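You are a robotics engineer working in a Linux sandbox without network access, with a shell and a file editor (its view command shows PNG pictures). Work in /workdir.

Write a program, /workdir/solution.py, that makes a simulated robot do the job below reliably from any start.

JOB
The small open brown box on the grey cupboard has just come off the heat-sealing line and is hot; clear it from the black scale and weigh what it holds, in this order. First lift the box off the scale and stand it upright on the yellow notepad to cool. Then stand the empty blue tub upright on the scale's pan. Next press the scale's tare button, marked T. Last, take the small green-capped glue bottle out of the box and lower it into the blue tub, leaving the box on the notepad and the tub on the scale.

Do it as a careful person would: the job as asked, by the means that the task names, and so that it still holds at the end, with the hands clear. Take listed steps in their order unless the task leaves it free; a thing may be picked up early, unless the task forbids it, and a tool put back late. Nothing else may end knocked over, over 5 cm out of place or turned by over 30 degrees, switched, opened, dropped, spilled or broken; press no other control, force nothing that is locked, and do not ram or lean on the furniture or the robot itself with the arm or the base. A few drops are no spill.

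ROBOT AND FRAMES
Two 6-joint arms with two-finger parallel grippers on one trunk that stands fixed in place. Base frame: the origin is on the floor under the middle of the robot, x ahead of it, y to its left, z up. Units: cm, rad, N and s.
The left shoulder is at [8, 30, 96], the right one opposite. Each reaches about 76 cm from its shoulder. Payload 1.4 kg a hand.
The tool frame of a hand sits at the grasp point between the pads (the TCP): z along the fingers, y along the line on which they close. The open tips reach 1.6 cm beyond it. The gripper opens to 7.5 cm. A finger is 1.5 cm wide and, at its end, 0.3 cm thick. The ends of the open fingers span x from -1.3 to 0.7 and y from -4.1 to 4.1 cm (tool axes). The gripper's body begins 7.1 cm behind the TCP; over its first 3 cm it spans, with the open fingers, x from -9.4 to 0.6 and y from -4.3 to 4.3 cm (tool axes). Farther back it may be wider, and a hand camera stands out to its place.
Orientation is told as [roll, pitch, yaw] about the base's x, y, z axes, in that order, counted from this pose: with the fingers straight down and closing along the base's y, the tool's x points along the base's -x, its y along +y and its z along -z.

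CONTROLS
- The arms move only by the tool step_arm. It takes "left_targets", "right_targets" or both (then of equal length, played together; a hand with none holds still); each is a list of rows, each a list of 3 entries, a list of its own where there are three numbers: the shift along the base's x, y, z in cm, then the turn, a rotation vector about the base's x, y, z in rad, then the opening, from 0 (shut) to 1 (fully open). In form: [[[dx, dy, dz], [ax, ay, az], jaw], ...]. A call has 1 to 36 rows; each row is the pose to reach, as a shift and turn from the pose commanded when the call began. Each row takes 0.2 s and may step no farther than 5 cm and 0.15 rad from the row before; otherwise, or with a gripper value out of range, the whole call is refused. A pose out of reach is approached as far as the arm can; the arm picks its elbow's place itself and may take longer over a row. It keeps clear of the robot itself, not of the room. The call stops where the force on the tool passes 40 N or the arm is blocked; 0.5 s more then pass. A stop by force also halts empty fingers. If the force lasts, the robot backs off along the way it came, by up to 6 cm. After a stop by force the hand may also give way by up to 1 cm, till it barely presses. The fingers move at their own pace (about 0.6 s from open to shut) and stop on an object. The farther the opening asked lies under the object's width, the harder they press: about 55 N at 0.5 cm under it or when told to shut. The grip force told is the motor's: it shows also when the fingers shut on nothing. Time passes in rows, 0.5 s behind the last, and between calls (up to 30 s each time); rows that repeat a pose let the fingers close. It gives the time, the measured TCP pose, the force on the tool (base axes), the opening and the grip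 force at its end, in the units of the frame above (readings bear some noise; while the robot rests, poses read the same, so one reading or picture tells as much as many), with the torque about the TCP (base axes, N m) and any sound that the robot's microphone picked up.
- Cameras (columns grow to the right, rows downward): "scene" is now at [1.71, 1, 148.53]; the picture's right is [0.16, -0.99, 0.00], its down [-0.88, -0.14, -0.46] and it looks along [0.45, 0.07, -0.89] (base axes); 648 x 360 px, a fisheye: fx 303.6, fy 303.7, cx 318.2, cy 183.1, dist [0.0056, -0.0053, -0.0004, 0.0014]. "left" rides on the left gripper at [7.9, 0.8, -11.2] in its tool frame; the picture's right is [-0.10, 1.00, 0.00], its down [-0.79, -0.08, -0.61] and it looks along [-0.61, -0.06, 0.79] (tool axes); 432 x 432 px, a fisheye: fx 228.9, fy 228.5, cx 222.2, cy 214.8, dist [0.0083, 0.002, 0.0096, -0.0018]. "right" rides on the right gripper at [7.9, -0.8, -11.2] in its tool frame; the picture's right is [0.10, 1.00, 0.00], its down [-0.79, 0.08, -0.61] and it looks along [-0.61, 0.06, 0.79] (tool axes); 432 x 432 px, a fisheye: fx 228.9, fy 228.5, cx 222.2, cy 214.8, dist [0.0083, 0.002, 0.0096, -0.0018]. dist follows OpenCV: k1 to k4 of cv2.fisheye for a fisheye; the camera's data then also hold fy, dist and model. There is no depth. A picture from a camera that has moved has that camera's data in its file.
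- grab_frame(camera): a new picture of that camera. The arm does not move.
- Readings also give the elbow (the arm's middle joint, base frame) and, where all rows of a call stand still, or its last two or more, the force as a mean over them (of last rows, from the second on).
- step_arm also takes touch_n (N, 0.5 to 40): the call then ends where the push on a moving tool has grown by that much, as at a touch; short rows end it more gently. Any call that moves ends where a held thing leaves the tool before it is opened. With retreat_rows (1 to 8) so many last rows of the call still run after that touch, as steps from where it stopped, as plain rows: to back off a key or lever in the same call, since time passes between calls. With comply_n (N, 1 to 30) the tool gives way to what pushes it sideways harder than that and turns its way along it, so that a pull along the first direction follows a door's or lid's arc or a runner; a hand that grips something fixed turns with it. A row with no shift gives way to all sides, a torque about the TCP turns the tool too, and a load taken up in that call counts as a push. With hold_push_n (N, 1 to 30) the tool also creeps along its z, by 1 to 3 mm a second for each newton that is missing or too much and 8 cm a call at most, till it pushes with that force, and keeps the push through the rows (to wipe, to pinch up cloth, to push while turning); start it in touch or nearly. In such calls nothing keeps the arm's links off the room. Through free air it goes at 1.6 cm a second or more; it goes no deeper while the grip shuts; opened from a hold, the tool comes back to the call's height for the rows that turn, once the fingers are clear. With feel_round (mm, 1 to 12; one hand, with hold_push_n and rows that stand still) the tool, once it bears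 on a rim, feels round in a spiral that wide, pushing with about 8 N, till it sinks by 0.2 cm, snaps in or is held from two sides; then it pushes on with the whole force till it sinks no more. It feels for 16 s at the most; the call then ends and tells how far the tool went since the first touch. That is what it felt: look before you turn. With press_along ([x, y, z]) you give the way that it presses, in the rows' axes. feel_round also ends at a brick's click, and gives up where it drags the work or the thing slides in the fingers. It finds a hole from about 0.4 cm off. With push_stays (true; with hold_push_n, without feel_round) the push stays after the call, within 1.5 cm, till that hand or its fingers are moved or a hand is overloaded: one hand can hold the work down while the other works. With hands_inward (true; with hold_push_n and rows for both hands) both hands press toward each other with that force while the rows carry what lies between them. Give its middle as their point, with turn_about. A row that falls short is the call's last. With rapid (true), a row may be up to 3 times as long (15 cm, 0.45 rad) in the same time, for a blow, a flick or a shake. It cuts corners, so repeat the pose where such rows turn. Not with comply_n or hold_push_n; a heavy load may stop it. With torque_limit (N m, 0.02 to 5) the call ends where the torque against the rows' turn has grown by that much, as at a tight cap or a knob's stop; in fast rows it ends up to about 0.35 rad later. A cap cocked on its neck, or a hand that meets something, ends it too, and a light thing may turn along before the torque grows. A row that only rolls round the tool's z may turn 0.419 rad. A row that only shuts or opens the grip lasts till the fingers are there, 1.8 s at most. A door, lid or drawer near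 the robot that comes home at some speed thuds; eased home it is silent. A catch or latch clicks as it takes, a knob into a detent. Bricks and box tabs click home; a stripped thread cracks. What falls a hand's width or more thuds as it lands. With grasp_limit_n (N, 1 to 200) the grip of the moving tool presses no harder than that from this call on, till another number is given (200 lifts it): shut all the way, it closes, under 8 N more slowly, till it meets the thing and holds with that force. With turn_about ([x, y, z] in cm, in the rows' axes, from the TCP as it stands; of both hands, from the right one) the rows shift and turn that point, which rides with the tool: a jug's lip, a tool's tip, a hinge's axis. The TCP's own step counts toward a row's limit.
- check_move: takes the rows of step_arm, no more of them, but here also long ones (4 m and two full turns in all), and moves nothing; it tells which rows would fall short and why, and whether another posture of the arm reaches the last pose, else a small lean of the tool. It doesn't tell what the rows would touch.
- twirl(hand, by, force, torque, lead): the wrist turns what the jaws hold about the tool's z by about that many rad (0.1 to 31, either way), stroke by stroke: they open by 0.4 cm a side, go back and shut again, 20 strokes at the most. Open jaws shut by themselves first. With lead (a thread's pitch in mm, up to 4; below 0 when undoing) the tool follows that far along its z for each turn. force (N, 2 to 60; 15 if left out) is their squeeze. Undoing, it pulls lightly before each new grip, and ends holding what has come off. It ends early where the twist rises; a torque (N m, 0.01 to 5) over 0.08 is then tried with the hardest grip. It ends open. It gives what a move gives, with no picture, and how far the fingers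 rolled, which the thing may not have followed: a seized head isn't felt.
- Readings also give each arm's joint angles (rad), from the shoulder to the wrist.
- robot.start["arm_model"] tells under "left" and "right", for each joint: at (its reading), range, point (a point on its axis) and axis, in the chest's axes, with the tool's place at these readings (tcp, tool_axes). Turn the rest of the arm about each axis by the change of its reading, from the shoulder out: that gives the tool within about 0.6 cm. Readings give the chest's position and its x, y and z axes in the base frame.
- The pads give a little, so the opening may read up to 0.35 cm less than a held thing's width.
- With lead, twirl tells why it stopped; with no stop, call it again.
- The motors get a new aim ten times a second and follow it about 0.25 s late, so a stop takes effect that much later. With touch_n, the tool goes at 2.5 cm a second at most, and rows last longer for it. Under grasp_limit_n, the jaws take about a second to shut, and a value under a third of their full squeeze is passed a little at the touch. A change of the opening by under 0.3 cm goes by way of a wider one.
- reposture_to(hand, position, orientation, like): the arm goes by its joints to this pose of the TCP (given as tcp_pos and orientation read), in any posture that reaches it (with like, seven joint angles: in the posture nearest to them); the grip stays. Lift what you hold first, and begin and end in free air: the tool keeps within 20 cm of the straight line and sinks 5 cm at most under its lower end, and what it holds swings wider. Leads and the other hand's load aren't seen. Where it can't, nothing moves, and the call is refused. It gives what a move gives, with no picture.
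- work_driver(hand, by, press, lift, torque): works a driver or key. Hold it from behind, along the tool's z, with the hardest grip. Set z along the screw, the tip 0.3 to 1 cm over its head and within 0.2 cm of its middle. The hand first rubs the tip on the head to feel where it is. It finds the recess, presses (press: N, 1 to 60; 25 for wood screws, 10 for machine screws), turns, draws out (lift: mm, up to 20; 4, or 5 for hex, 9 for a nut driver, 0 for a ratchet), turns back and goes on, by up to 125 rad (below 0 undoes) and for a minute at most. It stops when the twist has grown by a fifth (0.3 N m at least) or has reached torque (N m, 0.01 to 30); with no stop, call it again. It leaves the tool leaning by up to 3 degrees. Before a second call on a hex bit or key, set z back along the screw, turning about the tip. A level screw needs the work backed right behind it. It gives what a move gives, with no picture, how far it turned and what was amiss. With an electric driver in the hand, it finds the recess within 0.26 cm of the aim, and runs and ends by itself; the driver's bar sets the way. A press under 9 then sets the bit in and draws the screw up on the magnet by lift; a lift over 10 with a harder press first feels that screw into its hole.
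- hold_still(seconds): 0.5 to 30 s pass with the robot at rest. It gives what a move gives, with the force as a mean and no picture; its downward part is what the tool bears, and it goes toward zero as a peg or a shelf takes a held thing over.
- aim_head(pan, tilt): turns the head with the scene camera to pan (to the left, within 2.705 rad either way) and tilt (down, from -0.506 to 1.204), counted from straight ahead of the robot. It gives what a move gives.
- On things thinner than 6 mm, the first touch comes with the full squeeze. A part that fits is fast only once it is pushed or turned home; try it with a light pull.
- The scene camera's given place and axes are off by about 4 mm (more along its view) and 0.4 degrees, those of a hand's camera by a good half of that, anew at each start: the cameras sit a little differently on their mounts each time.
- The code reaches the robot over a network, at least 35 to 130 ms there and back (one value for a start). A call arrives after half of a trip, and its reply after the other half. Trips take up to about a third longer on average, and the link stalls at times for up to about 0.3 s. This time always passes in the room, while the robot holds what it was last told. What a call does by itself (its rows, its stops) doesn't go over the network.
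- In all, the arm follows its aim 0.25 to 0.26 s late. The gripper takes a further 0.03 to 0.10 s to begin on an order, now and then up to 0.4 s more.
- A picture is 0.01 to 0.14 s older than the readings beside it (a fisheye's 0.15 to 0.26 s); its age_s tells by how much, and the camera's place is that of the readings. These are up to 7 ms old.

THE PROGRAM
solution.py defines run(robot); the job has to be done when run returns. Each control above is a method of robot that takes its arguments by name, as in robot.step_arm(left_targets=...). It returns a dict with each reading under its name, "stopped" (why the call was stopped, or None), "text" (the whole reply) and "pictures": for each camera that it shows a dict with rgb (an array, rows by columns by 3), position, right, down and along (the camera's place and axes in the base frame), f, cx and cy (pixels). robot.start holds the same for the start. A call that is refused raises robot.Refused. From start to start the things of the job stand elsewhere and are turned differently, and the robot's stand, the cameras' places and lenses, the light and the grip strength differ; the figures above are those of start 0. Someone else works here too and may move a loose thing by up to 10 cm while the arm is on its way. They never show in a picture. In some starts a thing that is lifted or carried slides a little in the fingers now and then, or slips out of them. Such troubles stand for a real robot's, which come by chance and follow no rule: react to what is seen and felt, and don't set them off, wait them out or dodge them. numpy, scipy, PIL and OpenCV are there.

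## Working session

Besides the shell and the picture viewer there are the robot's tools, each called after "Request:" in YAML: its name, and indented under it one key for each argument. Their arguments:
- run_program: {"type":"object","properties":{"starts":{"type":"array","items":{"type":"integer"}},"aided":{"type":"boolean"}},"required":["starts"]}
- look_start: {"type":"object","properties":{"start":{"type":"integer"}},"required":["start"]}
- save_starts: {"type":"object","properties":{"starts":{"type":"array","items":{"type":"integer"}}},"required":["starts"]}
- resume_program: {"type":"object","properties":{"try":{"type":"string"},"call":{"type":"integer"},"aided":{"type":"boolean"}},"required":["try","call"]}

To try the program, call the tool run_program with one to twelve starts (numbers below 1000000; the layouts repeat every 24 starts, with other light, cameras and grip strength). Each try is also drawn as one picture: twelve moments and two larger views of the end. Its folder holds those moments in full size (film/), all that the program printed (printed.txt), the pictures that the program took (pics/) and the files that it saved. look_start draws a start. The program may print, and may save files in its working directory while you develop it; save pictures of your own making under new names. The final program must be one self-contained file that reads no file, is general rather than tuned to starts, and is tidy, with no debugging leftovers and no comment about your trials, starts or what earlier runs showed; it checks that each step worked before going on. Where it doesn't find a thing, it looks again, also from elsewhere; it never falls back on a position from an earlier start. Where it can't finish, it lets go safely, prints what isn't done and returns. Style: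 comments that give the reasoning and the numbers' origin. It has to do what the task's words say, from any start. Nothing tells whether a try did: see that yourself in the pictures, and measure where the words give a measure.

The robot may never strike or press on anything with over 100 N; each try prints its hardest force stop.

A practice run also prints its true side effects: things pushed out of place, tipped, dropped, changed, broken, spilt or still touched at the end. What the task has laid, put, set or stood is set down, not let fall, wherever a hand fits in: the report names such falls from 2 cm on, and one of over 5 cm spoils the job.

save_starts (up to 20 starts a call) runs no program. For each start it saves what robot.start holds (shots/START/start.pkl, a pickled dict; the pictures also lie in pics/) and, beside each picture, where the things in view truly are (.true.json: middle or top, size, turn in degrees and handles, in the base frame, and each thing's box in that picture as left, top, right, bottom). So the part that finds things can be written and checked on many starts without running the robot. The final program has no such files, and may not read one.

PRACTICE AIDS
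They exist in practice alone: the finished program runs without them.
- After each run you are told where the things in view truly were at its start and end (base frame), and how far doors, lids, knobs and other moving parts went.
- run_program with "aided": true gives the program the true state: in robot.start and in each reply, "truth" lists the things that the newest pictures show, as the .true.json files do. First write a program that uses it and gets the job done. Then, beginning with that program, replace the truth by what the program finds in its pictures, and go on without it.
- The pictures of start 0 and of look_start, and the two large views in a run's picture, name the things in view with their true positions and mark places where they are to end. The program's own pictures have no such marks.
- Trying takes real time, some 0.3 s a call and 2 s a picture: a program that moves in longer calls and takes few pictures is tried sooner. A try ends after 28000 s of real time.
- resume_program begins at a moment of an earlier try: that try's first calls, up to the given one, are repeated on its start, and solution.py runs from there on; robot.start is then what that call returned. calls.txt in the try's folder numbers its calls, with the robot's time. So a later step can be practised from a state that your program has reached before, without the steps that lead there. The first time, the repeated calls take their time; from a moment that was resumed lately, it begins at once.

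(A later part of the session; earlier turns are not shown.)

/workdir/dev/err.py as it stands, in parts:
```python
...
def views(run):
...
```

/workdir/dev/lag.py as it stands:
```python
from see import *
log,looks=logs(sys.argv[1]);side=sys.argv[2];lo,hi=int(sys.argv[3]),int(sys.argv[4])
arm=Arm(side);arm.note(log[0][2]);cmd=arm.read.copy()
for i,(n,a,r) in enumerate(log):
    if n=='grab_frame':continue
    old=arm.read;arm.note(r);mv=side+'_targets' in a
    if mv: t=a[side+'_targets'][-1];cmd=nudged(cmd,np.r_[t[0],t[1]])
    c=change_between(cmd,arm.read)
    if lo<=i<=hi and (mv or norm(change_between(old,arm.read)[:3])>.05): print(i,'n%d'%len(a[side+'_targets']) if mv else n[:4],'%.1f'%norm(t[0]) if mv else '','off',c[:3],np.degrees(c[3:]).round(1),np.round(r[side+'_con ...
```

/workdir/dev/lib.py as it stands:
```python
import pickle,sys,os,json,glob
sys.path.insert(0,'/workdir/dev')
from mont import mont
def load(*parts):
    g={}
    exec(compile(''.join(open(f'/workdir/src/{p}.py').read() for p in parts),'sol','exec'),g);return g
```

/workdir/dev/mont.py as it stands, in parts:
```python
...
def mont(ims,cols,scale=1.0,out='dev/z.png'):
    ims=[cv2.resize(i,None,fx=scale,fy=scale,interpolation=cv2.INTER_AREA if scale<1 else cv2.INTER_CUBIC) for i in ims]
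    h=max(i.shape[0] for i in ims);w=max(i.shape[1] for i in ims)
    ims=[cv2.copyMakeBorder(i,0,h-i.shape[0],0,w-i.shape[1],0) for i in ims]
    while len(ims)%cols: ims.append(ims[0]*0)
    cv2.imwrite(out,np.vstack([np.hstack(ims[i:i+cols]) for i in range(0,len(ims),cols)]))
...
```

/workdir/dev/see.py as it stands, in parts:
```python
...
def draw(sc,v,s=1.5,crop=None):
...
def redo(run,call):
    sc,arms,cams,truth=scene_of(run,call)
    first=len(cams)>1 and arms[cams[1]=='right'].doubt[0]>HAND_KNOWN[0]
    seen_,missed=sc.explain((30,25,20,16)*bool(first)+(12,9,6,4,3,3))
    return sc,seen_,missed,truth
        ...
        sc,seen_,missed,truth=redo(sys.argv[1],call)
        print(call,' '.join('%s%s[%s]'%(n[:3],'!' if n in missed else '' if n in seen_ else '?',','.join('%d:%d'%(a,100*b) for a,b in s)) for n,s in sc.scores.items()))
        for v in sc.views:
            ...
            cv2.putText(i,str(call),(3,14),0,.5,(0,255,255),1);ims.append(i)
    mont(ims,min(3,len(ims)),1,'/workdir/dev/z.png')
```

Request:
run_program:
  starts: [1,2,3,4,5,6,9,10,13,15,18,23]
  aided: true

```text
start 1: the program ran to its end; ended at 283 s after 226 calls; force stops 0; side effects: none; picture: runs/012_start1/film.png
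truly, at the start (base frame, cm): small open box middle [64.8, 11.5, 89.9], turned 0.0 degrees; notepad middle [65.1, -25.2, 82.4], turned 103.0 degrees; blue tub middle [69.1, 40.1, 86.4], turned -142.0 degrees; kitchen scale pan top [64.8, 11.5, 83.8], turned -90.0 degrees; kitchen scale tare button middle [54.4, 6.0, 83.9], slid to -0.0 (shut 0.0, open 0.2); glue bottle middle [64.8, 11.5, 89.4], turned 0.0 degrees; blue tray top [69.1, 40.1, 82.4], turned -142.0 degrees; shipping label middle [57.0, 28.7, 82.0], turned 0.0 degrees; crossed-out label middle [57.0, 34.1, 82.1], turned 0.0 degrees; label backing sheet middle [57.0, 26.0, 82.0], turned 0.0 degrees; shipping label middle [57.0, 23.3, 82.0], turned 0.0 degrees; left grey cupboard door middle [47.7, 42.3, 65.0], turned to 0.0 degrees (shut 0.0, open 108.0); right grey cupboard door middle [47.7, -12.3, 65.0], turned to 0.0 degrees (shut 0.0, open 108.0); kitchen scale middle [63.0, 11.5, 82.9], turned -90.0 degrees; lid middle [64.8, 11.5, 94.0], turned 0.0 degrees; sponge middle [64.5, 65.8, 83.6]
truly, at the end (base frame, cm): small open box middle [64.0, -25.4, 88.9], turned 2.0 degrees; notepad middle [65.1, -25.2, 82.4], turned 103.0 degrees; blue tub middle [65.4, 11.2, 88.2], turned 179.0 degrees; kitchen scale pan top [64.8, 11.5, 83.8], turned -90.0 degrees; kitchen scale tare button middle [54.4, 6.0, 83.9], slid to -0.0 (shut 0.0, open 0.2); glue bottle middle [63.3, 11.4, 89.5], turned 40.0 degrees; blue tray top [65.4, 11.2, 84.2], turned 179.0 degrees; crossed-out label middle [57.0, 34.1, 82.0], turned 0.0 degrees; shipping label middle [57.0, 28.7, 82.0], turned 0.0 degrees; label backing sheet middle [57.0, 26.0, 82.0], turned 0.0 degrees; shipping label middle [57.0, 23.3, 82.0],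 turned 0.0 degrees; sponge middle [64.5, 65.8, 83.6]; left grey cupboard door middle [47.7, 42.3, 65.0], turned to 0.0 degrees (shut 0.0, open 108.0)
truly, parts that move: kitchen scale tare button slides from 0 (shut) to 2 (open) mm: -0 at the start, -0 to 2 on the way, -0 at the end; left grey cupboard door turns from 0 (shut) to 108 (open) degrees: 0 at the start, 0 to 0 on the way, 0 at the end; right grey cupboard door turns from 0 (shut) to 108 (open) degrees: 0 at the start, 0 to 0 on the way, 0 at the end

start 2: the program ran to its end; ended at 379 s after 280 calls; force stops 0; side effects: none; picture: runs/012_start2/film.png
truly, at the start (base frame, cm): small open box middle [64.8, 23.8, 89.9], turned 0.0 degrees; notepad middle [68.1, -11.5, 82.4], turned 179.0 degrees; blue tub middle [72.1, 42.2, 86.4], turned -89.0 degrees; kitchen scale pan top [64.8, 23.8, 83.8], turned -90.0 degrees; kitchen scale tare button middle [54.4, 18.3, 83.9], slid to -0.0 (shut 0.0, open 0.2); glue bottle middle [64.8, 23.8, 89.4], turned 0.0 degrees; shipping label middle [57.0, 33.3, 82.0], turned 0.0 degrees; label backing sheet middle [57.0, 36.0, 82.0], turned 0.0 degrees; shipping label middle [57.0, 38.7, 82.0], turned 0.0 degrees; crossed-out label middle [57.0, 44.1, 82.0], turned 0.0 degrees; kitchen scale middle [63.0, 23.8, 82.9], turned -90.0 degrees; lid middle [64.8, 23.8, 94.0], turned 0.0 degrees; left grey cupboard door middle [47.7, 52.3, 65.0], turned to 0.0 degrees (shut 0.0, open 108.0); right grey cupboard door middle [47.7, -2.3, 65.0], turned to 0.0 degrees (shut 0.0, open 108.0)
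truly, at the end (base frame, cm): small open box middle [66.0, -8.2, 88.9], turned -61.0 degrees; notepad middle [68.1, -11.5, 82.4], turned 179.0 degrees; blue tub middle [64.2, 23.8, 88.2], turned -89.0 degrees; kitchen scale pan top [64.8, 23.8, 83.8], turned -90.0 degrees; kitchen scale tare button middle [54.4, 18.3, 83.9], slid to -0.0 (shut 0.0, open 0.2); glue bottle middle [64.9, 24.0, 89.5], turned -31.0 degrees; blue tray top [64.2, 23.8, 84.2], turned -89.0 degrees; crossed-out label middle [57.0, 44.1, 82.0], turned 0.0 degrees; shipping label middle [57.0, 38.7, 82.0], turned 0.0 degrees; label backing sheet middle [57.0, 36.0, 82.0], turned 0.0 degrees; shipping label middle [57.0, 33.3, 82.0], turned 0.0 degrees; lid middle [66.9, 24.0, 93.6], turned -31.0 degrees; kitchen scale middle [63.0, 23.8, 82.9], turned -90.0 degrees; left grey cupboard door middle [47.7, 52.3, 65.0], turned to 0.0 degrees (shut 0.0, open 108.0)
truly, parts that move: kitchen scale tare button slides from 0 (shut) to 2 (open) mm: -0 at the start, -0 to 2 on the way, -0 at the end; left grey cupboard door turns from 0 (shut) to 108 (open) degrees: 0 at the start, 0 to 0 on the way, 0 at the end; right grey cupboard door turns from 0 (shut) to 108 (open) degrees: 0 at the start, 0 to 0 on the way, 0 at the end

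start 3: the program ran to its end; ended at 424 s after 341 calls; force stops 0; side effects: none; picture: runs/012_start3/film.png
truly, at the start (base frame, cm): small open box middle [69.8, 18.6, 89.9], turned 0.0 degrees; notepad middle [73.2, -12.7, 82.4], turned 12.0 degrees; blue tub middle [75.3, 41.0, 86.4], turned -29.0 degrees; kitchen scale pan top [69.8, 18.6, 83.8], turned -90.0 degrees; kitchen scale tare button middle [59.4, 13.1, 83.9], slid to -0.0 (shut 0.0, open 0.2); glue bottle middle [69.8, 18.6, 89.4], turned 0.0 degrees; shipping label middle [62.0, 27.9, 82.1], turned 0.0 degrees; shipping label middle [62.0, 33.3, 82.1], turned 0.0 degrees; label backing sheet middle [62.0, 36.0, 82.0], turned 0.0 degrees; shipping label middle [62.0, 38.7, 82.1], turned 0.0 degrees; crossed-out label middle [62.0, 44.1, 82.1], turned 0.0 degrees; kitchen scale middle [68.0, 18.6, 82.9], turned -90.0 degrees; lid middle [69.8, 18.6, 94.0], turned 0.0 degrees; left grey cupboard door middle [52.7, 52.3, 65.0], turned to 0.0 degrees (shut 0.0, open 108.0); right grey cupboard door middle [52.7, -2.3, 65.0], turned to 0.0 degrees (shut 0.0, open 108.0)
truly, at the end (base frame, cm): small open box middle [72.4, -13.0, 88.9], turned 12.0 degrees; notepad middle [73.2, -12.7, 82.4], turned 12.0 degrees; blue tub middle [69.7, 19.0, 88.2], turned 1.0 degrees; kitchen scale pan top [69.8, 18.6, 83.8], turned -90.0 degrees; kitchen scale tare button middle [59.4, 13.1, 83.9], slid to -0.0 (shut 0.0, open 0.2); glue bottle middle [70.9, 19.3, 89.5], turned 41.0 degrees; blue tray top [69.7, 19.0, 84.2], turned 1.0 degrees; crossed-out label middle [62.0, 44.1, 82.1], turned 0.0 degrees; shipping label middle [62.0, 38.7, 82.1], turned 0.0 degrees; label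 backing sheet middle [62.0, 36.0, 82.0], turned 0.0 degrees; shipping label middle [62.0, 33.3, 82.1], turned 0.0 degrees; shipping label middle [62.0, 27.9, 82.1], turned 0.0 degrees
truly, parts that move: kitchen scale tare button slides from 0 (shut) to 2 (open) mm: -0 at the start, -0 to 2 on the way, -0 at the end; left grey cupboard door turns from 0 (shut) to 108 (open) degrees: 0 at the start, 0 to 0 on the way, 0 at the end; right grey cupboard door turns from 0 (shut) to 108 (open) degrees: 0 at the start, 0 to 0 on the way, 0 at the end

start 4: the program ran to its end; ended at 321 s after 267 calls; force stops 0; side effects: none; picture: runs/012_start4/film.png
truly, at the start (base frame, cm): small open box middle [64.8, -4.1, 89.9], turned 0.0 degrees; notepad middle [62.4, -34.3, 82.4], turned 44.0 degrees; blue tub middle [74.3, 27.1, 86.4], turned 70.0 degrees; kitchen scale pan top [64.8, -4.1, 83.8], turned -90.0 degrees; kitchen scale tare button middle [54.4, -9.6, 83.9], slid to -0.0 (shut 0.0, open 0.2); glue bottle middle [64.8, -4.1, 89.4], turned 0.0 degrees; blue tray top [74.3, 27.1, 82.4], turned 70.0 degrees; crossed-out label middle [57.0, 19.1, 82.1], turned 0.0 degrees; right grey cupboard door middle [47.7, -27.3, 65.0], turned to 0.0 degrees (shut 0.0, open 108.0); shipping label middle [57.0, 13.7, 82.0], turned 0.0 degrees; left grey cupboard door middle [47.7, 27.3, 65.0], turned to 0.0 degrees (shut 0.0, open 108.0); label backing sheet middle [57.0, 11.0, 82.0], turned 0.0 degrees; shipping label middle [57.0, 8.3, 82.0], turned 0.0 degrees; sponge middle [64.5, 50.8, 83.6]; shipping label middle [57.0, 2.9, 82.0], turned 0.0 degrees; kitchen scale middle [63.0, -4.1, 82.9], turned -90.0 degrees
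truly, at the end (base frame, cm): small open box middle [62.8, -33.4, 88.9], turned -64.0 degrees; notepad middle [62.4, -34.3, 82.4], turned 44.0 degrees; blue tub middle [65.0, -4.1, 88.2], turned 39.0 degrees; kitchen scale pan top [64.8, -4.1, 83.8], turned -90.0 degrees; kitchen scale tare button middle [54.4, -9.6, 83.9], slid to -0.0 (shut 0.0, open 0.2); blue tray top [65.0, -4.1, 84.2], turned 39.0 degrees; lid middle [62.8, -33.3, 92.9], turned -62.0 degrees; kitchen scale middle [63.0, -4.1, 82.9], turned -90.0 degrees; right grey cupboard door middle [47.7, -27.3, 65.0], turned to 0.0 degrees (shut 0.0, open 108.0); sponge middle [64.5, 50.8, 83.6]; crossed-out label middle [57.0, 19.1, 82.1], turned 0.0 degrees; shipping label middle [57.0, 8.3, 82.0], turned 0.0 degrees
truly, parts that move: kitchen scale tare button slides from 0 (shut) to 2 (open) mm: -0 at the start, -0 to 2 on the way, -0 at the end; right grey cupboard door turns from 0 (shut) to 108 (open) degrees: 0 at the start, 0 to 0 on the way, 0 at the end; left grey cupboard door turns from 0 (shut) to 108 (open) degrees: 0 at the start, 0 to 0 on the way, 0 at the end

start 5: the program ran to its end; ended at 145 s after 113 calls; force stops 0; side effects: none; picture: runs/012_start5/film.png
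truly, at the start (base frame, cm): small open box middle [64.8, 13.4, 89.9], turned 0.0 degrees; notepad middle [62.9, -12.6, 82.4], turned 96.0 degrees; blue tub middle [68.8, 36.1, 86.4], turned -72.0 degrees; kitchen scale pan top [64.8, 13.4, 83.8], turned -90.0 degrees; kitchen scale tare button middle [54.4, 7.9, 83.9], slid to -0.0 (shut 0.0, open 0.2); glue bottle middle [64.8, 13.4, 89.4], turned 0.0 degrees; blue tray top [68.8, 36.1, 82.4], turned -72.0 degrees; label backing sheet middle [57.0, 31.0, 82.0], turned 0.0 degrees; shipping label middle [57.0, 28.3, 82.1], turned 0.0 degrees; shipping label middle [57.0, 33.7, 82.1], turned 0.0 degrees; shipping label middle [57.0, 22.9, 82.1], turned 0.0 degrees; crossed-out label middle [57.0, 39.1, 82.1], turned 0.0 degrees; kitchen scale middle [63.0, 13.4, 82.9], turned -90.0 degrees; left grey cupboard door middle [47.7, 47.3, 65.0], turned to 0.0 degrees (shut 0.0, open 108.0); lid middle [64.8, 13.4, 94.0], turned 0.0 degrees; right grey cupboard door middle [47.7, -7.3, 65.0], turned to 0.0 degrees (shut 0.0, open 108.0)
truly, at the end (base frame, cm): small open box middle [58.0, -12.3, 88.9], turned -25.0 degrees; notepad middle [62.9, -12.6, 82.4], turned 96.0 degrees; blue tub middle [77.9, 34.7, 86.4], turned -73.0 degrees; kitchen scale pan top [64.8, 13.4, 83.8], turned -90.0 degrees; kitchen scale tare button middle [54.4, 7.9, 83.9], slid to -0.0 (shut 0.0, open 0.2); glue bottle middle [58.0, -12.2, 88.4], turned -25.0 degrees; blue tray top [77.9, 34.7, 82.4], turned -73.0 degrees; crossed-out label middle [57.0, 39.1, 82.1], turned 0.0 degrees; shipping label middle [57.0, 33.7, 82.1], turned 0.0 degrees; label backing sheet middle [57.0, 31.0, 82.0], turned 0.0 degrees; shipping label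 middle [57.0, 28.3, 82.1], turned 0.0 degrees; shipping label middle [57.0, 22.9, 82.1], turned 0.0 degrees; lid middle [58.0, -12.2, 92.9], turned -25.0 degrees; left grey cupboard door middle [47.7, 47.3, 65.0], turned to 0.0 degrees (shut 0.0, open 108.0)
truly, parts that move: kitchen scale tare button slides from 0 (shut) to 2 (open) mm: -0 at the start, -0 to -0 on the way, -0 at the end; left grey cupboard door turns from 0 (shut) to 108 (open) degrees: 0 at the start, 0 to 0 on the way, 0 at the end; right grey cupboard door turns from 0 (shut) to 108 (open) degrees: 0 at the start, 0 to 0 on the way, 0 at the end

start 6: the program ran to its end; ended at 271 s after 218 calls; force stops 0; side effects: none; picture: runs/012_start6/film.png
truly, at the start (base frame, cm): small open box middle [64.8, -3.3, 89.9], turned 0.0 degrees; notepad middle [79.0, -28.1, 82.4], turned 91.0 degrees; blue tub middle [71.8, 27.1, 86.4], turned 66.0 degrees; kitchen scale pan top [64.8, -3.3, 83.8], turned -90.0 degrees; kitchen scale tare button middle [54.4, -8.8, 83.9], slid to -0.0 (shut 0.0, open 0.2); glue bottle middle [64.8, -3.3, 89.4], turned 0.0 degrees; blue tray top [71.8, 27.1, 82.4], turned 66.0 degrees; crossed-out label middle [57.0, 19.1, 82.1], turned 0.0 degrees; shipping label middle [57.0, 13.7, 82.0], turned 0.0 degrees; right grey cupboard door middle [47.7, -27.3, 65.0], turned to 0.0 degrees (shut 0.0, open 108.0); left grey cupboard door middle [47.7, 27.3, 65.0], turned to 0.0 degrees (shut 0.0, open 108.0); label backing sheet middle [57.0, 11.0, 82.0], turned 0.0 degrees; shipping label middle [57.0, 8.3, 82.0], turned 0.0 degrees; sponge middle [64.5, 50.8, 83.6]; shipping label middle [57.0, 2.9, 82.0], turned 0.0 degrees; kitchen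 scale middle [63.0, -3.3, 82.9], turned -90.0 degrees
truly, at the end (base frame, cm): small open box middle [74.5, -28.7, 88.9], turned 1.0 degrees; notepad middle [79.0, -28.1, 82.4], turned 91.0 degrees; blue tub middle [65.0, -3.1, 88.2], turned 47.0 degrees; kitchen scale pan top [64.8, -3.3, 83.8], turned -90.0 degrees; kitchen scale tare button middle [54.4, -8.8, 83.9], slid to -0.0 (shut 0.0, open 0.2); glue bottle middle [64.9, -2.8, 89.5], turned 19.0 degrees; blue tray top [65.0, -3.1, 84.2], turned 47.0 degrees; sponge middle [64.5, 50.8, 83.6]; crossed-out label middle [57.0, 19.1, 82.0], turned 0.0 degrees
truly, parts that move: kitchen scale tare button slides from 0 (shut) to 2 (open) mm: -0 at the start, -0 to 2 on the way, -0 at the end; right grey cupboard door turns from 0 (shut) to 108 (open) degrees: 0 at the start, 0 to 0 on the way, 0 at the end; left grey cupboard door turns from 0 (shut) to 108 (open) degrees: 0 at the start, 0 to 0 on the way, 0 at the end

start 9: the program ran to its end; ended at 399 s after 294 calls; force stops 0; side effects: none; picture: runs/012_start9/film.png
truly, at the start (base frame, cm): small open box middle [64.8, 18.3, 89.9], turned 0.0 degrees; notepad middle [71.8, -8.6, 82.4], turned -109.0 degrees; blue tub middle [67.3, 41.6, 86.4], turned 113.0 degrees; kitchen scale pan top [64.8, 18.3, 83.8], turned -90.0 degrees; kitchen scale tare button middle [54.4, 12.8, 83.9], slid to -0.0 (shut 0.0, open 0.2); glue bottle middle [64.8, 18.3, 89.4], turned 0.0 degrees; blue tray top [67.3, 41.6, 82.4], turned 113.0 degrees; shipping label middle [57.0, 27.9, 82.1], turned 0.0 degrees; shipping label middle [57.0, 33.3, 82.1], turned 0.0 degrees; label backing sheet middle [57.0, 36.0, 82.0], turned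 0.0 degrees; shipping label middle [57.0, 38.7, 82.1], turned 0.0 degrees; crossed-out label middle [57.0, 44.1, 82.1], turned 0.0 degrees; kitchen scale middle [63.0, 18.3, 82.9], turned -90.0 degrees; lid middle [64.8, 18.3, 94.0], turned 0.0 degrees; left grey cupboard door middle [47.7, 52.3, 65.0], turned to 0.0 degrees (shut 0.0, open 108.0); right grey cupboard door middle [47.7, -2.3, 65.0], turned to 0.0 degrees (shut 0.0, open 108.0)
truly, at the end (base frame, cm): small open box middle [64.8, -9.0, 88.9], turned -18.0 degrees; notepad middle [71.8, -8.6, 82.4], turned -109.0 degrees; blue tub middle [62.6, 18.8, 88.2], turned 103.0 degrees; kitchen scale pan top [64.8, 18.3, 83.8], turned -90.0 degrees; kitchen scale tare button middle [54.4, 12.8, 83.9], slid to -0.0 (shut 0.0, open 0.2); glue bottle middle [62.3, 19.0, 85.8], turned 29.0 degrees; blue tray top [62.6, 18.9, 84.2], turned 103.0 degrees; crossed-out label middle [57.0, 44.1, 82.1], turned 0.0 degrees; shipping label middle [57.0, 38.7, 82.1], turned 0.0 degrees; label backing sheet middle [57.0, 36.0, 82.0], turned 0.0 degrees; shipping label middle [57.0, 33.3, 82.1], turned 0.0 degrees; shipping label middle [57.0, 27.9, 82.1], turned 0.0 degrees; left grey cupboard door middle [47.7, 52.3, 65.0], turned to 0.0 degrees (shut 0.0, open 108.0)
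truly, parts that move: kitchen scale tare button slides from 0 (shut) to 2 (open) mm: -0 at the start, -0 to 2 on the way, -0 at the end; left grey cupboard door turns from 0 (shut) to 108 (open) degrees: 0 at the start, 0 to 0 on the way, 0 at the end; right grey cupboard door turns from 0 (shut) to 108 (open) degrees: 0 at the start, 0 to 0 on the way, 0 at the end

start 10: the program ran to its end; ended at 513 s after 418 calls; force stops 0; side effects: none; picture: runs/012_start10/film.png
truly, at the start (base frame, cm): small open box middle [64.8, 12.7, 89.9], turned 0.0 degrees; notepad middle [74.1, -10.6, 82.4], turned -84.0 degrees; blue tub middle [72.8, 40.7, 86.4], turned -138.0 degrees; kitchen scale pan top [64.8, 12.7, 83.8], turned -90.0 degrees; kitchen scale tare button middle [54.4, 7.2, 83.9], slid to -0.0 (shut 0.0, open 0.2); glue bottle middle [64.8, 12.7, 89.4], turned 0.0 degrees; label backing sheet middle [57.0, 31.0, 82.0], turned 0.0 degrees; shipping label middle [57.0, 28.3, 82.1], turned 0.0 degrees; shipping label middle [57.0, 33.7, 82.1], turned 0.0 degrees; shipping label middle [57.0, 22.9, 82.1], turned 0.0 degrees; crossed-out label middle [57.0, 39.1, 82.1], turned 0.0 degrees; kitchen scale middle [63.0, 12.7, 82.9], turned -90.0 degrees; left grey cupboard door middle [47.7, 47.3, 65.0], turned to 0.0 degrees (shut 0.0, open 108.0); lid middle [64.8, 12.7, 93.9], turned 0.0 degrees; right grey cupboard door middle [47.7, -7.3, 65.0], turned to 0.0 degrees (shut 0.0, open 108.0)
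truly, at the end (base frame, cm): small open box middle [69.8, -13.3, 88.9], turned 6.0 degrees; notepad middle [74.1, -10.6, 82.4], turned -84.0 degrees; blue tub middle [64.7, 12.6, 88.2], turned 180.0 degrees; kitchen scale pan top [64.8, 12.7, 83.8], turned -90.0 degrees; kitchen scale tare button middle [54.4, 7.2, 83.9], slid to -0.0 (shut 0.0, open 0.2); glue bottle middle [61.9, -3.5, 88.1], turned 28.0 degrees; blue tray top [64.7, 12.6, 84.2], turned 180.0 degrees; lid middle [61.9, -3.5, 92.6], turned 28.0 degrees; kitchen scale middle [63.0, 12.7, 82.9], turned -90.0 degrees; shipping label middle [57.0, 22.9, 82.1], turned 0.0 degrees; right grey cupboard door middle [47.7, -7.3, 65.0], turned to 0.0 degrees (shut 0.0, open 108.0); shipping label middle [57.0, 28.3, 82.1], turned 0.0 degrees; label backing sheet middle [57.0, 31.0, 82.0], turned 0.0 degrees; shipping label middle [57.0, 33.7, 82.1], turned 0.0 degrees; crossed-out label middle [57.0, 39.1, 82.1], turned 0.0 degrees
truly, parts that move: kitchen scale tare button slides from 0 (shut) to 2 (open) mm: -0 at the start, -0 to 2 on the way, -0 at the end; left grey cupboard door turns from 0 (shut) to 108 (open) degrees: 0 at the start, 0 to 0 on the way, 0 at the end; right grey cupboard door turns from 0 (shut) to 108 (open) degrees: 0 at the start, 0 to 0 on the way, 0 at the end

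start 13: the program ran to its end; ended at 287 s after 228 calls; force stops 0; side effects: none; picture: runs/012_start13/film.png
truly, at the start (base frame, cm): small open box middle [64.8, 10.7, 89.9], turned 0.0 degrees; notepad middle [75.5, -17.5, 82.4], turned -13.0 degrees; blue tub middle [75.2, 32.6, 86.4], turned 96.0 degrees; kitchen scale pan top [64.8, 10.7, 83.8], turned -90.0 degrees; kitchen scale tare button middle [54.4, 5.2, 83.9], slid to -0.0 (shut 0.0, open 0.2); glue bottle middle [64.8, 10.7, 89.4], turned 0.0 degrees; blue tray top [75.2, 32.6, 82.4], turned 96.0 degrees; shipping label middle [57.0, 28.7, 82.0], turned 0.0 degrees; crossed-out label middle [57.0, 34.1, 82.1], turned 0.0 degrees; label backing sheet middle [57.0, 26.0, 82.0], turned 0.0 degrees; shipping label middle [57.0, 23.3, 82.0], turned 0.0 degrees; left grey cupboard door middle [47.7, 42.3, 65.0], turned to 0.0 degrees (shut 0.0, open 108.0); right grey cupboard door middle [47.7, -12.3, 65.0], turned to 0.0 degrees (shut 0.0, open 108.0); kitchen scale middle [63.0, 10.7, 82.9], turned -90.0 degrees; lid middle [64.8, 10.7, 94.0], turned 0.0 degrees; sponge middle [64.5, 65.8, 83.6]
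truly, at the end (base frame, cm): small open box middle [73.7, -23.1, 88.9], turned -3.0 degrees; notepad middle [75.5, -17.5, 82.4], turned -13.0 degrees; blue tub middle [65.1, 10.6, 88.2], turned 50.0 degrees; kitchen scale pan top [64.8, 10.7, 83.8], turned -90.0 degrees; kitchen scale tare button middle [54.4, 5.2, 83.9], slid to -0.0 (shut 0.0, open 0.2); glue bottle middle [63.9, 8.8, 89.5], turned 27.0 degrees; blue tray top [65.1, 10.6, 84.2], turned 50.0 degrees; crossed-out label middle [57.0, 34.1, 82.1], turned 0.0 degrees; shipping label middle [57.0, 28.7, 82.0], turned 0.0 degrees; label backing sheet middle [57.0, 26.0, 82.0], turned 0.0 degrees; shipping label middle [57.0, 23.3, 82.0], turned 0.0 degrees; shipping label middle [57.0, 17.9, 82.0], turned 0.0 degrees; left grey cupboard door middle [47.7, 42.3, 65.0], turned to 0.0 degrees (shut 0.0, open 108.0)
truly, parts that move: kitchen scale tare button slides from 0 (shut) to 2 (open) mm: -0 at the start, -0 to 2 on the way, -0 at the end; left grey cupboard door turns from 0 (shut) to 108 (open) degrees: 0 at the start, 0 to 0 on the way, 0 at the end; right grey cupboard door turns from 0 (shut) to 108 (open) degrees: 0 at the start, 0 to 0 on the way, 0 at the end

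start 15: the program ran to its end; ended at 377 s after 304 calls; force stops 0; side effects: none; picture: runs/012_start15/film.png
truly, at the start (base frame, cm): small open box middle [64.8, -2.0, 89.9], turned 0.0 degrees; notepad middle [68.7, -35.7, 82.4], turned 86.0 degrees; blue tub middle [73.9, 31.2, 86.4], turned -70.0 degrees; kitchen scale pan top [64.8, -2.0, 83.8], turned -90.0 degrees; kitchen scale tare button middle [54.4, -7.5, 83.9], slid to -0.0 (shut 0.0, open 0.2); glue bottle middle [64.8, -2.0, 89.4], turned 0.0 degrees; blue tray top [73.9, 31.2, 82.4], turned -70.0 degrees; crossed-out label middle [57.0, 19.1, 82.0], turned 0.0 degrees; right grey cupboard door middle [47.7, -27.3, 65.0], turned to 0.0 degrees (shut 0.0, open 108.0); shipping label middle [57.0, 13.7, 82.0], turned 0.0 degrees; left grey cupboard door middle [47.7, 27.3, 65.0], turned to 0.0 degrees (shut 0.0, open 108.0); label backing sheet middle [57.0, 11.0, 82.0], turned 0.0 degrees; shipping label middle [57.0, 8.3, 82.0], turned 0.0 degrees; sponge middle [64.5, 50.8, 83.6]; shipping label middle [57.0, 2.9, 82.0], turned 0.0 degrees; kitchen scale middle [63.0, -2.0, 82.9], turned -90.0 degrees
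truly, at the end (base frame, cm): small open box middle [67.3, -35.1, 88.9], turned -7.0 degrees; notepad middle [68.7, -35.7, 82.4], turned 86.0 degrees; blue tub middle [64.8, -2.2, 88.2], turned -103.0 degrees; kitchen scale pan top [64.8, -2.0, 83.8], turned -90.0 degrees; kitchen scale tare button middle [54.4, -7.5, 83.9], slid to -0.0 (shut 0.0, open 0.2); glue bottle middle [65.1, -3.7, 89.5], turned 30.0 degrees; blue tray top [64.8, -2.2, 84.2], turned -103.0 degrees; sponge middle [64.5, 50.8, 83.6]; crossed-out label middle [57.0, 19.1, 82.0], turned 0.0 degrees
truly, parts that move: kitchen scale tare button slides from 0 (shut) to 2 (open) mm: -0 at the start, -0 to 2 on the way, -0 at the end; right grey cupboard door turns from 0 (shut) to 108 (open) degrees: 0 at the start, 0 to 0 on the way, 0 at the end; left grey cupboard door turns from 0 (shut) to 108 (open) degrees: 0 at the start, 0 to 0 on the way, 0 at the end

start 18: the program ran to its end; ended at 491 s after 378 calls; force stops 0; side effects: none; picture: runs/012_start18/film.png
truly, at the start (base frame, cm): small open box middle [64.8, 12.1, 89.9], turned 0.0 degrees; notepad middle [76.0, -16.8, 82.4], turned 66.0 degrees; blue tub middle [66.0, 32.9, 86.4], turned 96.0 degrees; kitchen scale pan top [64.8, 12.1, 83.8], turned -90.0 degrees; kitchen scale tare button middle [54.4, 6.6, 83.9], slid to -0.0 (shut 0.0, open 0.2); glue bottle middle [64.8, 12.1, 89.4], turned 0.0 degrees; blue tray top [66.0, 32.9, 82.4], turned 96.0 degrees; shipping label middle [57.0, 28.7, 82.0], turned 0.0 degrees; crossed-out label middle [57.0, 34.1, 82.0], turned 0.0 degrees; label backing sheet middle [57.0, 26.0, 82.0], turned 0.0 degrees; shipping label middle [57.0, 23.3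, 82.0], turned 0.0 degrees; left grey cupboard door middle [47.7, 42.3, 65.0], turned to 0.0 degrees (shut 0.0, open 108.0); kitchen scale middle [63.0, 12.1, 82.9], turned -90.0 degrees; right grey cupboard door middle [47.7, -12.3, 65.0], turned to 0.0 degrees (shut 0.0, open 108.0); lid middle [64.8, 12.1, 94.0], turned 0.0 degrees; sponge middle [64.5, 65.8, 83.6]
truly, at the end (base frame, cm): small open box middle [71.2, -16.0, 88.9], turned 6.0 degrees; notepad middle [76.0, -16.8, 82.4], turned 66.0 degrees; blue tub middle [66.2, 11.9, 88.2], turned 88.0 degrees; kitchen scale pan top [64.8, 12.1, 83.8], turned -90.0 degrees; kitchen scale tare button middle [54.4, 6.6, 83.9], slid to -0.0 (shut 0.0, open 0.2); blue tray top [66.2, 11.9, 84.2], turned 88.0 degrees; crossed-out label middle [57.0, 34.1, 82.0], turned 0.0 degrees; shipping label middle [57.0, 28.7, 82.0], turned 0.0 degrees; label backing sheet middle [57.0, 26.0, 82.0], turned 0.0 degrees; shipping label middle [57.0, 23.3, 82.0], turned 0.0 degrees; left grey cupboard door middle [47.7, 42.3, 65.0], turned to 0.0 degrees (shut 0.0, open 108.0); lid middle [63.7, 12.4, 93.5], turned 42.0 degrees; sponge middle [64.5, 65.8, 83.6]
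truly, parts that move: kitchen scale tare button slides from 0 (shut) to 2 (open) mm: -0 at the start, -0 to 2 on the way, -0 at the end; left grey cupboard door turns from 0 (shut) to 108 (open) degrees: 0 at the start, 0 to 0 on the way, 0 at the end; right grey cupboard door turns from 0 (shut) to 108 (open) degrees: 0 at the start, 0 to 0 on the way, 0 at the end

start 23: the program ran to its end; ended at 445 s after 335 calls; force stops 0; side effects: none; picture: runs/012_start23/film.png
truly, at the start (base frame, cm): small open box middle [64.8, 16.3, 89.9], turned 0.0 degrees; notepad middle [65.8, -21.1, 82.4], turned 129.0 degrees; blue tub middle [68.3, 40.2, 86.4], turned 134.0 degrees; kitchen scale pan top [64.8, 16.3, 83.8], turned -90.0 degrees; kitchen scale tare button middle [54.4, 10.8, 83.9], slid to -0.0 (shut 0.0, open 0.2); glue bottle middle [64.8, 16.3, 89.4], turned 0.0 degrees; blue tray top [68.3, 40.2, 82.4], turned 134.0 degrees; label backing sheet middle [57.0, 31.0, 82.0], turned 0.0 degrees; shipping label middle [57.0, 28.3, 82.0], turned 0.0 degrees; shipping label middle [57.0, 33.7, 82.0], turned 0.0 degrees; shipping label middle [57.0, 22.9, 82.0], turned 0.0 degrees; crossed-out label middle [57.0, 39.1, 82.1], turned 0.0 degrees; kitchen scale middle [63.0, 16.3, 82.9], turned -90.0 degrees; lid middle [64.8, 16.3, 94.0], turned 0.0 degrees; left grey cupboard door middle [47.7, 47.3, 65.0], turned to 0.0 degrees (shut 0.0, open 108.0); right grey cupboard door middle [47.7, -7.3, 65.0], turned to 0.0 degrees (shut 0.0, open 108.0)
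truly, at the end (base frame, cm): small open box middle [64.4, -22.5, 88.9], turned -60.0 degrees; notepad middle [65.8, -21.1, 82.4], turned 129.0 degrees; blue tub middle [62.8, 16.6, 88.2], turned 88.0 degrees; kitchen scale pan top [64.8, 16.3, 83.8], turned -90.0 degrees; kitchen scale tare button middle [54.4, 10.8, 83.9], slid to -0.0 (shut 0.0, open 0.2); glue bottle middle [63.3, 16.2, 89.5], turned -45.0 degrees; blue tray top [62.8, 16.6, 84.2], turned 88.0 degrees; crossed-out label middle [57.0, 39.1, 82.0], turned 0.0 degrees; shipping label middle [57.0, 33.7, 82.0], turned 0.0 degrees; label backing sheet middle [57.0, 31.0, 82.0], turned 0.0 degrees; shipping label middle [57.0, 28.3, 82.0], turned 0.0 degrees; shipping label middle [57.0, 22.9, 82.0], turned 0.0 degrees; left grey cupboard door middle [47.7, 47.3, 65.0], turned to 0.0 degrees (shut 0.0, open 108.0); lid middle [65.3, 15.5, 93.5], turned -45.0 degrees
truly, parts that move: kitchen scale tare button slides from 0 (shut) to 2 (open) mm: -0 at the start, -0 to 2 on the way, -0 at the end; left grey cupboard door turns from 0 (shut) to 108 (open) degrees: 0 at the start, 0 to 0 on the way, 0 at the end; right grey cupboard door turns from 0 (shut) to 108 (open) degrees: 0 at the start, 0 to 0 on the way, 0 at the end
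```

```bash
cd /workdir && for s in 1 2 3 4 5 6 9 10 13 15 18 23; do echo "== $s"; awk '/^#/{c=$1} !/^#|lower|press/{print c, $0}' runs/012_start$s/trace.txt | sed -e 's/ grip \[[^]]*\]//; s/ price.*//; s/ yaw [-0-9]*//; s/PLAN //; s/> \[[^]]*\]//' | cut -c1-130 | paste -sd'|' ; done
```

```text
== 1
#26 box right  gap 2.9 pitch 72 span 49.0/35.1|#84 tub left  gap 3.8 pitch 52 span 46.6/45.3|#150    call 153 ['heard: click']|#161    width 2.84999999999999|#170 bottle right  gap 3.4 pitch 60 span 38.9/50.5|#226 DONE|#226 real 549 s, own 23 s
== 2
#26 box left  gap 2.9 pitch 68 span 38.1/49.0|#82 tub left  gap 3.8 pitch 60 span 47.4/42.3|#148    call 150 ['heard: click']|#158    width 2.8999999999999897|#167 bottle right  gap 4.2 pitch 52 span 48.4/46.5|#223 bottle left  gap 5.0 pitch 56 span 38.8/42.6|#280 DONE|#280 real 642 s, own 30 s
== 3
#26 box left  gap 2.9 pitch 68 span 42.3/48.9|#79 box right  gap 2.9 pitch 60 span 46.4/47.8|#134 tub left  gap 3.8 pitch 68 span 49.7/45.0|#203    call 207 ['heard: click']|#215    width 2.8999999999999897|#224 bottle right  gap 3.4 pitch 60 span 49.6/46.6|#285 bottle left  gap 5.0 pitch 68 span 45.5/43.6|#341 DONE|#341 real 723 s, own 33 s
== 4
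#26 box right  gap 2.9 pitch 56 span 45.1/45.7|#87 tub left  gap 3.8 pitch 64 span 47.7/47.6|#147    call 151 ['heard: click']|#159    width 2.79999999999999|#168 bottle right  gap 4.2 pitch 48 span 44.8/49.0|#178 Setback: The bottle is not where it was.|#190 bottle right  gap 4.2 pitch 48 span 44.6/48.9|#201 Setback: The bottle is not where it was.|#214 bottle right  gap 4.2 pitch 48 span 44.7/48.9|#224 Setback: The bottle is not where it was.|#236 bottle right  gap 4.2 pitch 48 span 44.6/48.8|#246 Setback: The bottle is not where it was.|#257 bottle right  gap 4.2 pitch 48 span 44.7/48.9|#267 Setback: The bottle is not where it was.|#267 real 576 s, own 34 s
== 5
#26 box left  gap 2.9 pitch 60 span 41.0/46.4|#85 tub left  gap 3.8 pitch 48 span 47.0/45.2|#89 Setback: The tub is not where it was.|#99 Setback: No grip of the tub is in reach.|#105 Setback: No grip of the tub is in reach.|#109 Setback: No grip of the tub is in reach.|#113 Setback: No grip of the tub is in reach.|#113 real 307 s, own 18 s
== 6
#26 box right  gap 2.9 pitch 60 span 43.8/46.3|#79 tub left  gap 3.8 pitch 60 span 44.1/47.0|#138    call 141 ['heard: click']|#150    width 2.7499999999999902|#159 bottle right  gap 3.4 pitch 56 span 49.6/46.4|#218 DONE|#218 real 503 s, own 20 s
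== 9
#26 box left  gap 2.9 pitch 68 span 40.5/49.8|#81 tub left  gap 3.8 pitch 52 span 46.8/45.0|#146    call 149 ['heard: click']|#157    width 2.84999999999999|#166 bottle right  gap 3.4 pitch 60 span 47.9/47.4|#221 bottle left  gap 5.0 pitch 64 span 45.1/42.2|#278 Setback: Not seen: bottle|#282 Setback: Not seen: bottle|#286 Setback: Not seen: bottle|#290 Setback: Not seen: bottle|#294 Setback: Not seen: bottle|#294 real 701 s, own 34 s
== 10
#26 box left  gap 2.9 pitch 52 span 44.9/46.8|#84 box right  gap 2.9 pitch 68 span 49.9/43.3|#143 tub left  gap 3.8 pitch 68 span 47.5/40.7|#208    call 210 ['heard: click']|#218    width 2.84999999999999|#227 bottle right  gap 3.4 pitch 56 span 49.5/45.1|#289 bottle left  gap 5.0 pitch 64 span 46.2/42.8|#308 Setback: The scale is not where it was.|#322 bottle left  gap 5.0 pitch 64 span 46.2/42.8|#334 Setback: The scale is not where it was.|#348 bottle left  gap 5.0 pitch 64 span 46.2/42.9|#360 Setback: The scale is not where it was.|#374 bottle left  gap 5.0 pitch 64 span 46.1/42.8|#386 Setback: The scale is not where it was.|#400 bottle left  gap 5.0 pitch 64 span 46.2/42.9|#418 Setback: The scale is not where it was.|#418 real 784 s, own 46 s
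== 13
#26 box right  gap 2.9 pitch 68 span 50.0/44.7|#83 tub left  gap 3.8 pitch 64 span 48.3/46.5|#150    call 152 ['heard: click']|#160    width 2.84999999999999|#169 bottle right  gap 3.4 pitch 60 span 48.7/49.2|#228 DONE|#228 real 549 s, own 21 s
== 15
#26 box right  gap 2.9 pitch 60 span 46.6/43.3|#85 tub left  gap 3.8 pitch 64 span 47.9/47.4|#154    call 156 ['heard: click']|#165    width 2.8999999999999897|#174 bottle right  gap 3.4 pitch 52 span 46.5/49.2|#183 Setback: The bottle is not where it was.|#194 bottle right  gap 3.4 pitch 52 span 46.4/49.0|#203 Setback: The bottle is not where it was.|#214 bottle right  gap 3.4 pitch 52 span 46.5/49.3|#223 Setback: The bottle is not where it was.|#234 bottle right  gap 3.4 pitch 52 span 46.6/49.2|#238 Setback: The bottle is not where it was.|#249 bottle right  gap 3.4 pitch 52 span 46.4/49.0|#304 DONE|#304 real 645 s, own 35 s
== 18
#26 box left  gap 2.9 pitch 48 span 44.8/47.0|#82 box right  gap 2.9 pitch 68 span 48.7/43.8|#147 tub left  gap 3.8 pitch 48 span 44.8/45.0|#151 Setback: The tub is not where it was.|#161 tub left  gap 3.8 pitch 60 span 47.6/40.9|#229    call 234 ['heard: click']|#242    width 2.8999999999999897|#251 bottle right  gap 3.4 pitch 56 span 48.8/42.6|#255 Setback: The bottle is not where it was.|#265 bottle right  gap 3.4 pitch 56 span 48.8/42.4|#326 bottle left  gap 5.0 pitch 64 span 44.4/42.1|#378 DONE|#378 real 783 s, own 42 s
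== 23
#26 box left  gap 2.9 pitch 48 span 44.0/44.8|#85 box right  gap 2.9 pitch 52 span 46.9/42.5|#141 tub left  gap 3.8 pitch 48 span 46.1/44.8|#205    call 208 ['heard: click']|#216    width 2.8999999999999897|#225 bottle right  gap 3.8 pitch 44 span 46.5/46.5|#280 bottle left  gap 5.0 pitch 64 span 45.7/40.1|#335 DONE|#335 real 734 s, own 37 s
```

```bash
cd /workdir && awk '/^#(10[0-9]|11[0-9]|12[0-9]|13[0-9]) /{p=1} /^#14/{p=0} /^#25/{p=1} /^#282/{p=0} p' runs/012_start9/trace.txt | cut -c1-190; cd dev; python3 lag.py 9 left 252 276
```

```text
#104 l dh0.2/0.1 tub[34:100,134:93](0.2 0.0 0.0 tilt3) lag[-0.7 -0.1 -2.3] off[ 0.06  0.14 -0.03]/1 HELD z82.95 lean3.2 gap0.26
#110 l dh0.3/0.6 tub[35:100,189:96](-0.1 -0.2 -0.2 tilt1) lag[-0.6  0.4 -0.7] off[0.3  0.06 0.21]/2 HELD z87.05 lean1.0 gap0.26
#115 l dh0.2/0.8 sca[6:66,75:60](-0.4 0.2 0.0) tub[34:97,189:98](0.0 -0.1 -0.2 tilt2) lag[-0.5  0.  -0.3] off[0.37 0.06 0.27]/2 HELD z84.67 lean1.2 gap0.26
   lower 0.45 lag -0.36
   lower 0.19 lag -0.21
   lower 0.14 lag 0.14
   lower -0.09 lag 0.30
   lower -0.12 lag 0.67
   lower -0.20 lag 0.98
#132 - tub[51:98](-0.1 -0.2 -0.0)
#137 l dh0.3/1.0 tub[0:0,57:91](0.9 0.1 0.0) lag[-0.2  0.2  0.3] off[-15.97 -12.05   2.48]/23
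#252 l dh0.5/0.8 bot[0:0,13:84](0.6 -0.2 0.1 tilt1) lag[-0.1 -0.1 -0.9] off[-0.06 -0.02 -0.29]/1 HELD z95.75 lean1.5 gap2.50
#260 l dh0.1/0.6 bot[0:0,13:76](0.8 -0.1 0.7 tilt1) lag[-0.1 -0.   0.6] off[-0.25 -0.24 -0.82]/26 HELD z86.97 lean26.2 gap2.50
   lower 1.09 lag 0.72
   lower 0.86 lag 0.87
   lower 0.60 lag 1.00
   lower 0.53 lag 1.32
   lower 0.46 lag 1.64
#278 - bot![15:0]
Setback: Not seen: bottle
253 n5 1.4 off [-0.1  -0.12 -0.23] [0.  0.8 0.2] [ 3 -1  2] 
254 n10 3.0 off [-0.16 -0.1   0.31] [0.2 0.2 0.5] [2 0 1] 
255 n9 3.0 off [-0.16 -0.11  0.64] [-0.   0.   0.3] [0 0 2] 
256 n9 2.8 off [-0.1  -0.07  0.62] [-0.   0.   0.3] [ 0 -1  2] 
257 n6 1.7 off [-0.09 -0.01  0.62] [-0.   0.   0.3] [-1 -1  2] 
261 n4 1.1 off [ 0.12 -0.01 -0.46] [0.1 0.6 0.2] [ 6 -1  0] 
262 n3 0.4 off [ 0.16 -0.07 -0.44] [0.1 0.5 0.2] [ 8 -1  0] 
263 n26 0.2 off [0.05 0.18 0.39] [-0.4 -0.8  0.2] [-6  2 -2] 
264 n26 0.2 off [0.25 0.14 0.72] [-0.5 -1.1  0.2] [4 0 3] 
265 n3 0.4 off [0.5  0.24 0.87] [-0.4 -1.8  0.3] [-2  1  1] 
266 n3 0.5 off [0.68 0.35 1.  ] [-0.3 -2.1  0.4] [8 0 3] 
267 n3 0.5 off [0.77 0.42 1.32] [-0.3 -2.5  0.4] [12 -2  5] 
268 n3 0.4 off [0.82 0.39 1.64] [-0.4 -2.8  0.3] [3 1 4] 
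269 n3 0.7 off [0.72 0.38 1.02] [-0.3 -2.4  0.3] [-7  2 -2] 
270 n12 0.0 off [0.01 0.13 0.2 ] [ 0.2 -0.2  0.1] [-5  2 -1] 
271 n3 1.1 off [ 0.    0.14 -0.82] [0.1 0.8 0.1] [ 0  1 -2] 
272 n4 2.1 off [ 0.13  0.13 -1.  ] [0.1 0.9 0.1] [ 5  0 -1] 
273 n3 1.3 off [ 0.15  0.1  -0.74] [ 0.1  0.6 -0.1] [ 6 -1  0] 
274 n3 0.9 off [ 0.14  0.05 -0.87] [ 0.1  0.7 -0.1] [12 -2  2] 
275 n3 1.2 off [ 0.05  0.13 -1.13] [0.2 1.2 0.1] [ 4 -1 -1] 
276 n14 38.6 off [-0.22 -0.17 -1.03] [-0.8  1.5  0.3] [ 0 -4 -4] 
```

```bash
cd /workdir/dev && export OMP_NUM_THREADS=1 && grep -h -B1 "^Setback" ../runs/012_start{4,10,15,18}/trace.txt | grep "^#" | cut -c1-140 | sed -n '1p;2p;6p;7p;11p;14p;16p'; cat > multi.py <<'EOF'
from see import *
ims=[]
for a in sys.argv[1:]:
    run,c=a.split(':');which=c[-1] if c[-1] in 'sh' else 'h';call=int(c.rstrip('sh'))
    sc,seen_,missed,truth=redo(run,call)
    print(a,' '.join('%s%s[%s]'%(n[:3],'!' if n in missed else '' if n in seen_ else '?',','.join('%d:%d'%(a,100*b) for a,b in s)) for n,s in sc.scores.items()))
    i=draw(sc,sc.views[1],1.0) if which=='h' else draw(sc,sc.views[0],1.6)[150:450,310:742].copy()
    cv2.putText(i,a,(3,14),0,.5,(0,255,255),1);ims.append(i)
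mont(ims,min(3,len(ims)),1,'/workdir/dev/z.png')
EOF
python3 multi.py 9:252 9:260 4:178 15:183 10:308 18:255
```

```text
#178 r dh0.1/0.1 bot![6:100,17:5](0.1 -0.3 0.0) lag[-0.1 -0.1  0.4] off[-1.49 -0.03  3.84]/1
#201 r dh0.1/0.3 box[26:100,192:51](0.1 -0.5 -0.1) bot![4:100,13:7](0.1 -0.3 0.0) lag[-0.  -0.1  0.6] off[-1.64 -0.02  3.56]/1
#308 l dh0.1/0.4 sca?[0:0,75:45](-2.0 -0.7 0.0) tub?[0:0,46:50](-0.9 -0.2 0.0) bot[0:0,50:96](0.6 -0.2 0.1) lag[ 0.1 -0.2  0.4] off[ 0.23  0
#334 l dh0.1/0.5 sca?[0:0,73:52](-2.1 -0.7 0.0) tub?[0:0,48:56](-0.5 0.0 0.0) bot[0:0,50:98](0.6 -0.2 0.1) lag[-0.2  0.3  0.3] off[-0.08  0.
#183 r dh0.1/0.2 bot![0:0,18:44](0.1 -0.6 0.1) lag[-0.4 -0.1  0.2] off[-1.71  0.01  3.56]/1
#238 r dh0.4/0.3 bot![4:100,23:21](0.1 -0.6 0.1) lag[-0.4  0.2  0.2] off[-2.57  0.53  4.91]/0
#255 r dh0.2/0.3 bot![0:0,17:29](-0.1 -0.1 0.1) lag[-0.1 -0.1  0.9] off[-2.82  0.15  5.26]/1
9:252 pad[93:97,48:75] box[38:100,49:93] tub[29:100,75:97] bot[0:0,13:84] sca[15:100,0:0]
9:260 pad[93:94,9:0] box[40:100,55:98] tub[19:100,211:92] bot[0:0,13:76] sca[0:0,21:100]
4:178 sca[32:100,5:20] pad[63:96,56:100] box[26:100,195:91] tub[60:98,57:100] bot![6:100,17:5]
15:183 sca[33:100,0:0] pad[60:95,52:100] box[14:85,168:100] tub[61:95,0:0] bot![0:0,18:44]
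10:308 pad[38:100,113:99] box[36:88,59:98] tub?[0:0,46:50] bot[0:0,50:96] sca?[0:0,75:45]
18:255 sca[35:100,13:100] pad[58:98,84:100] box[0:0,164:99] tub[61:98,26:100] bot![0:0,17:29]
```

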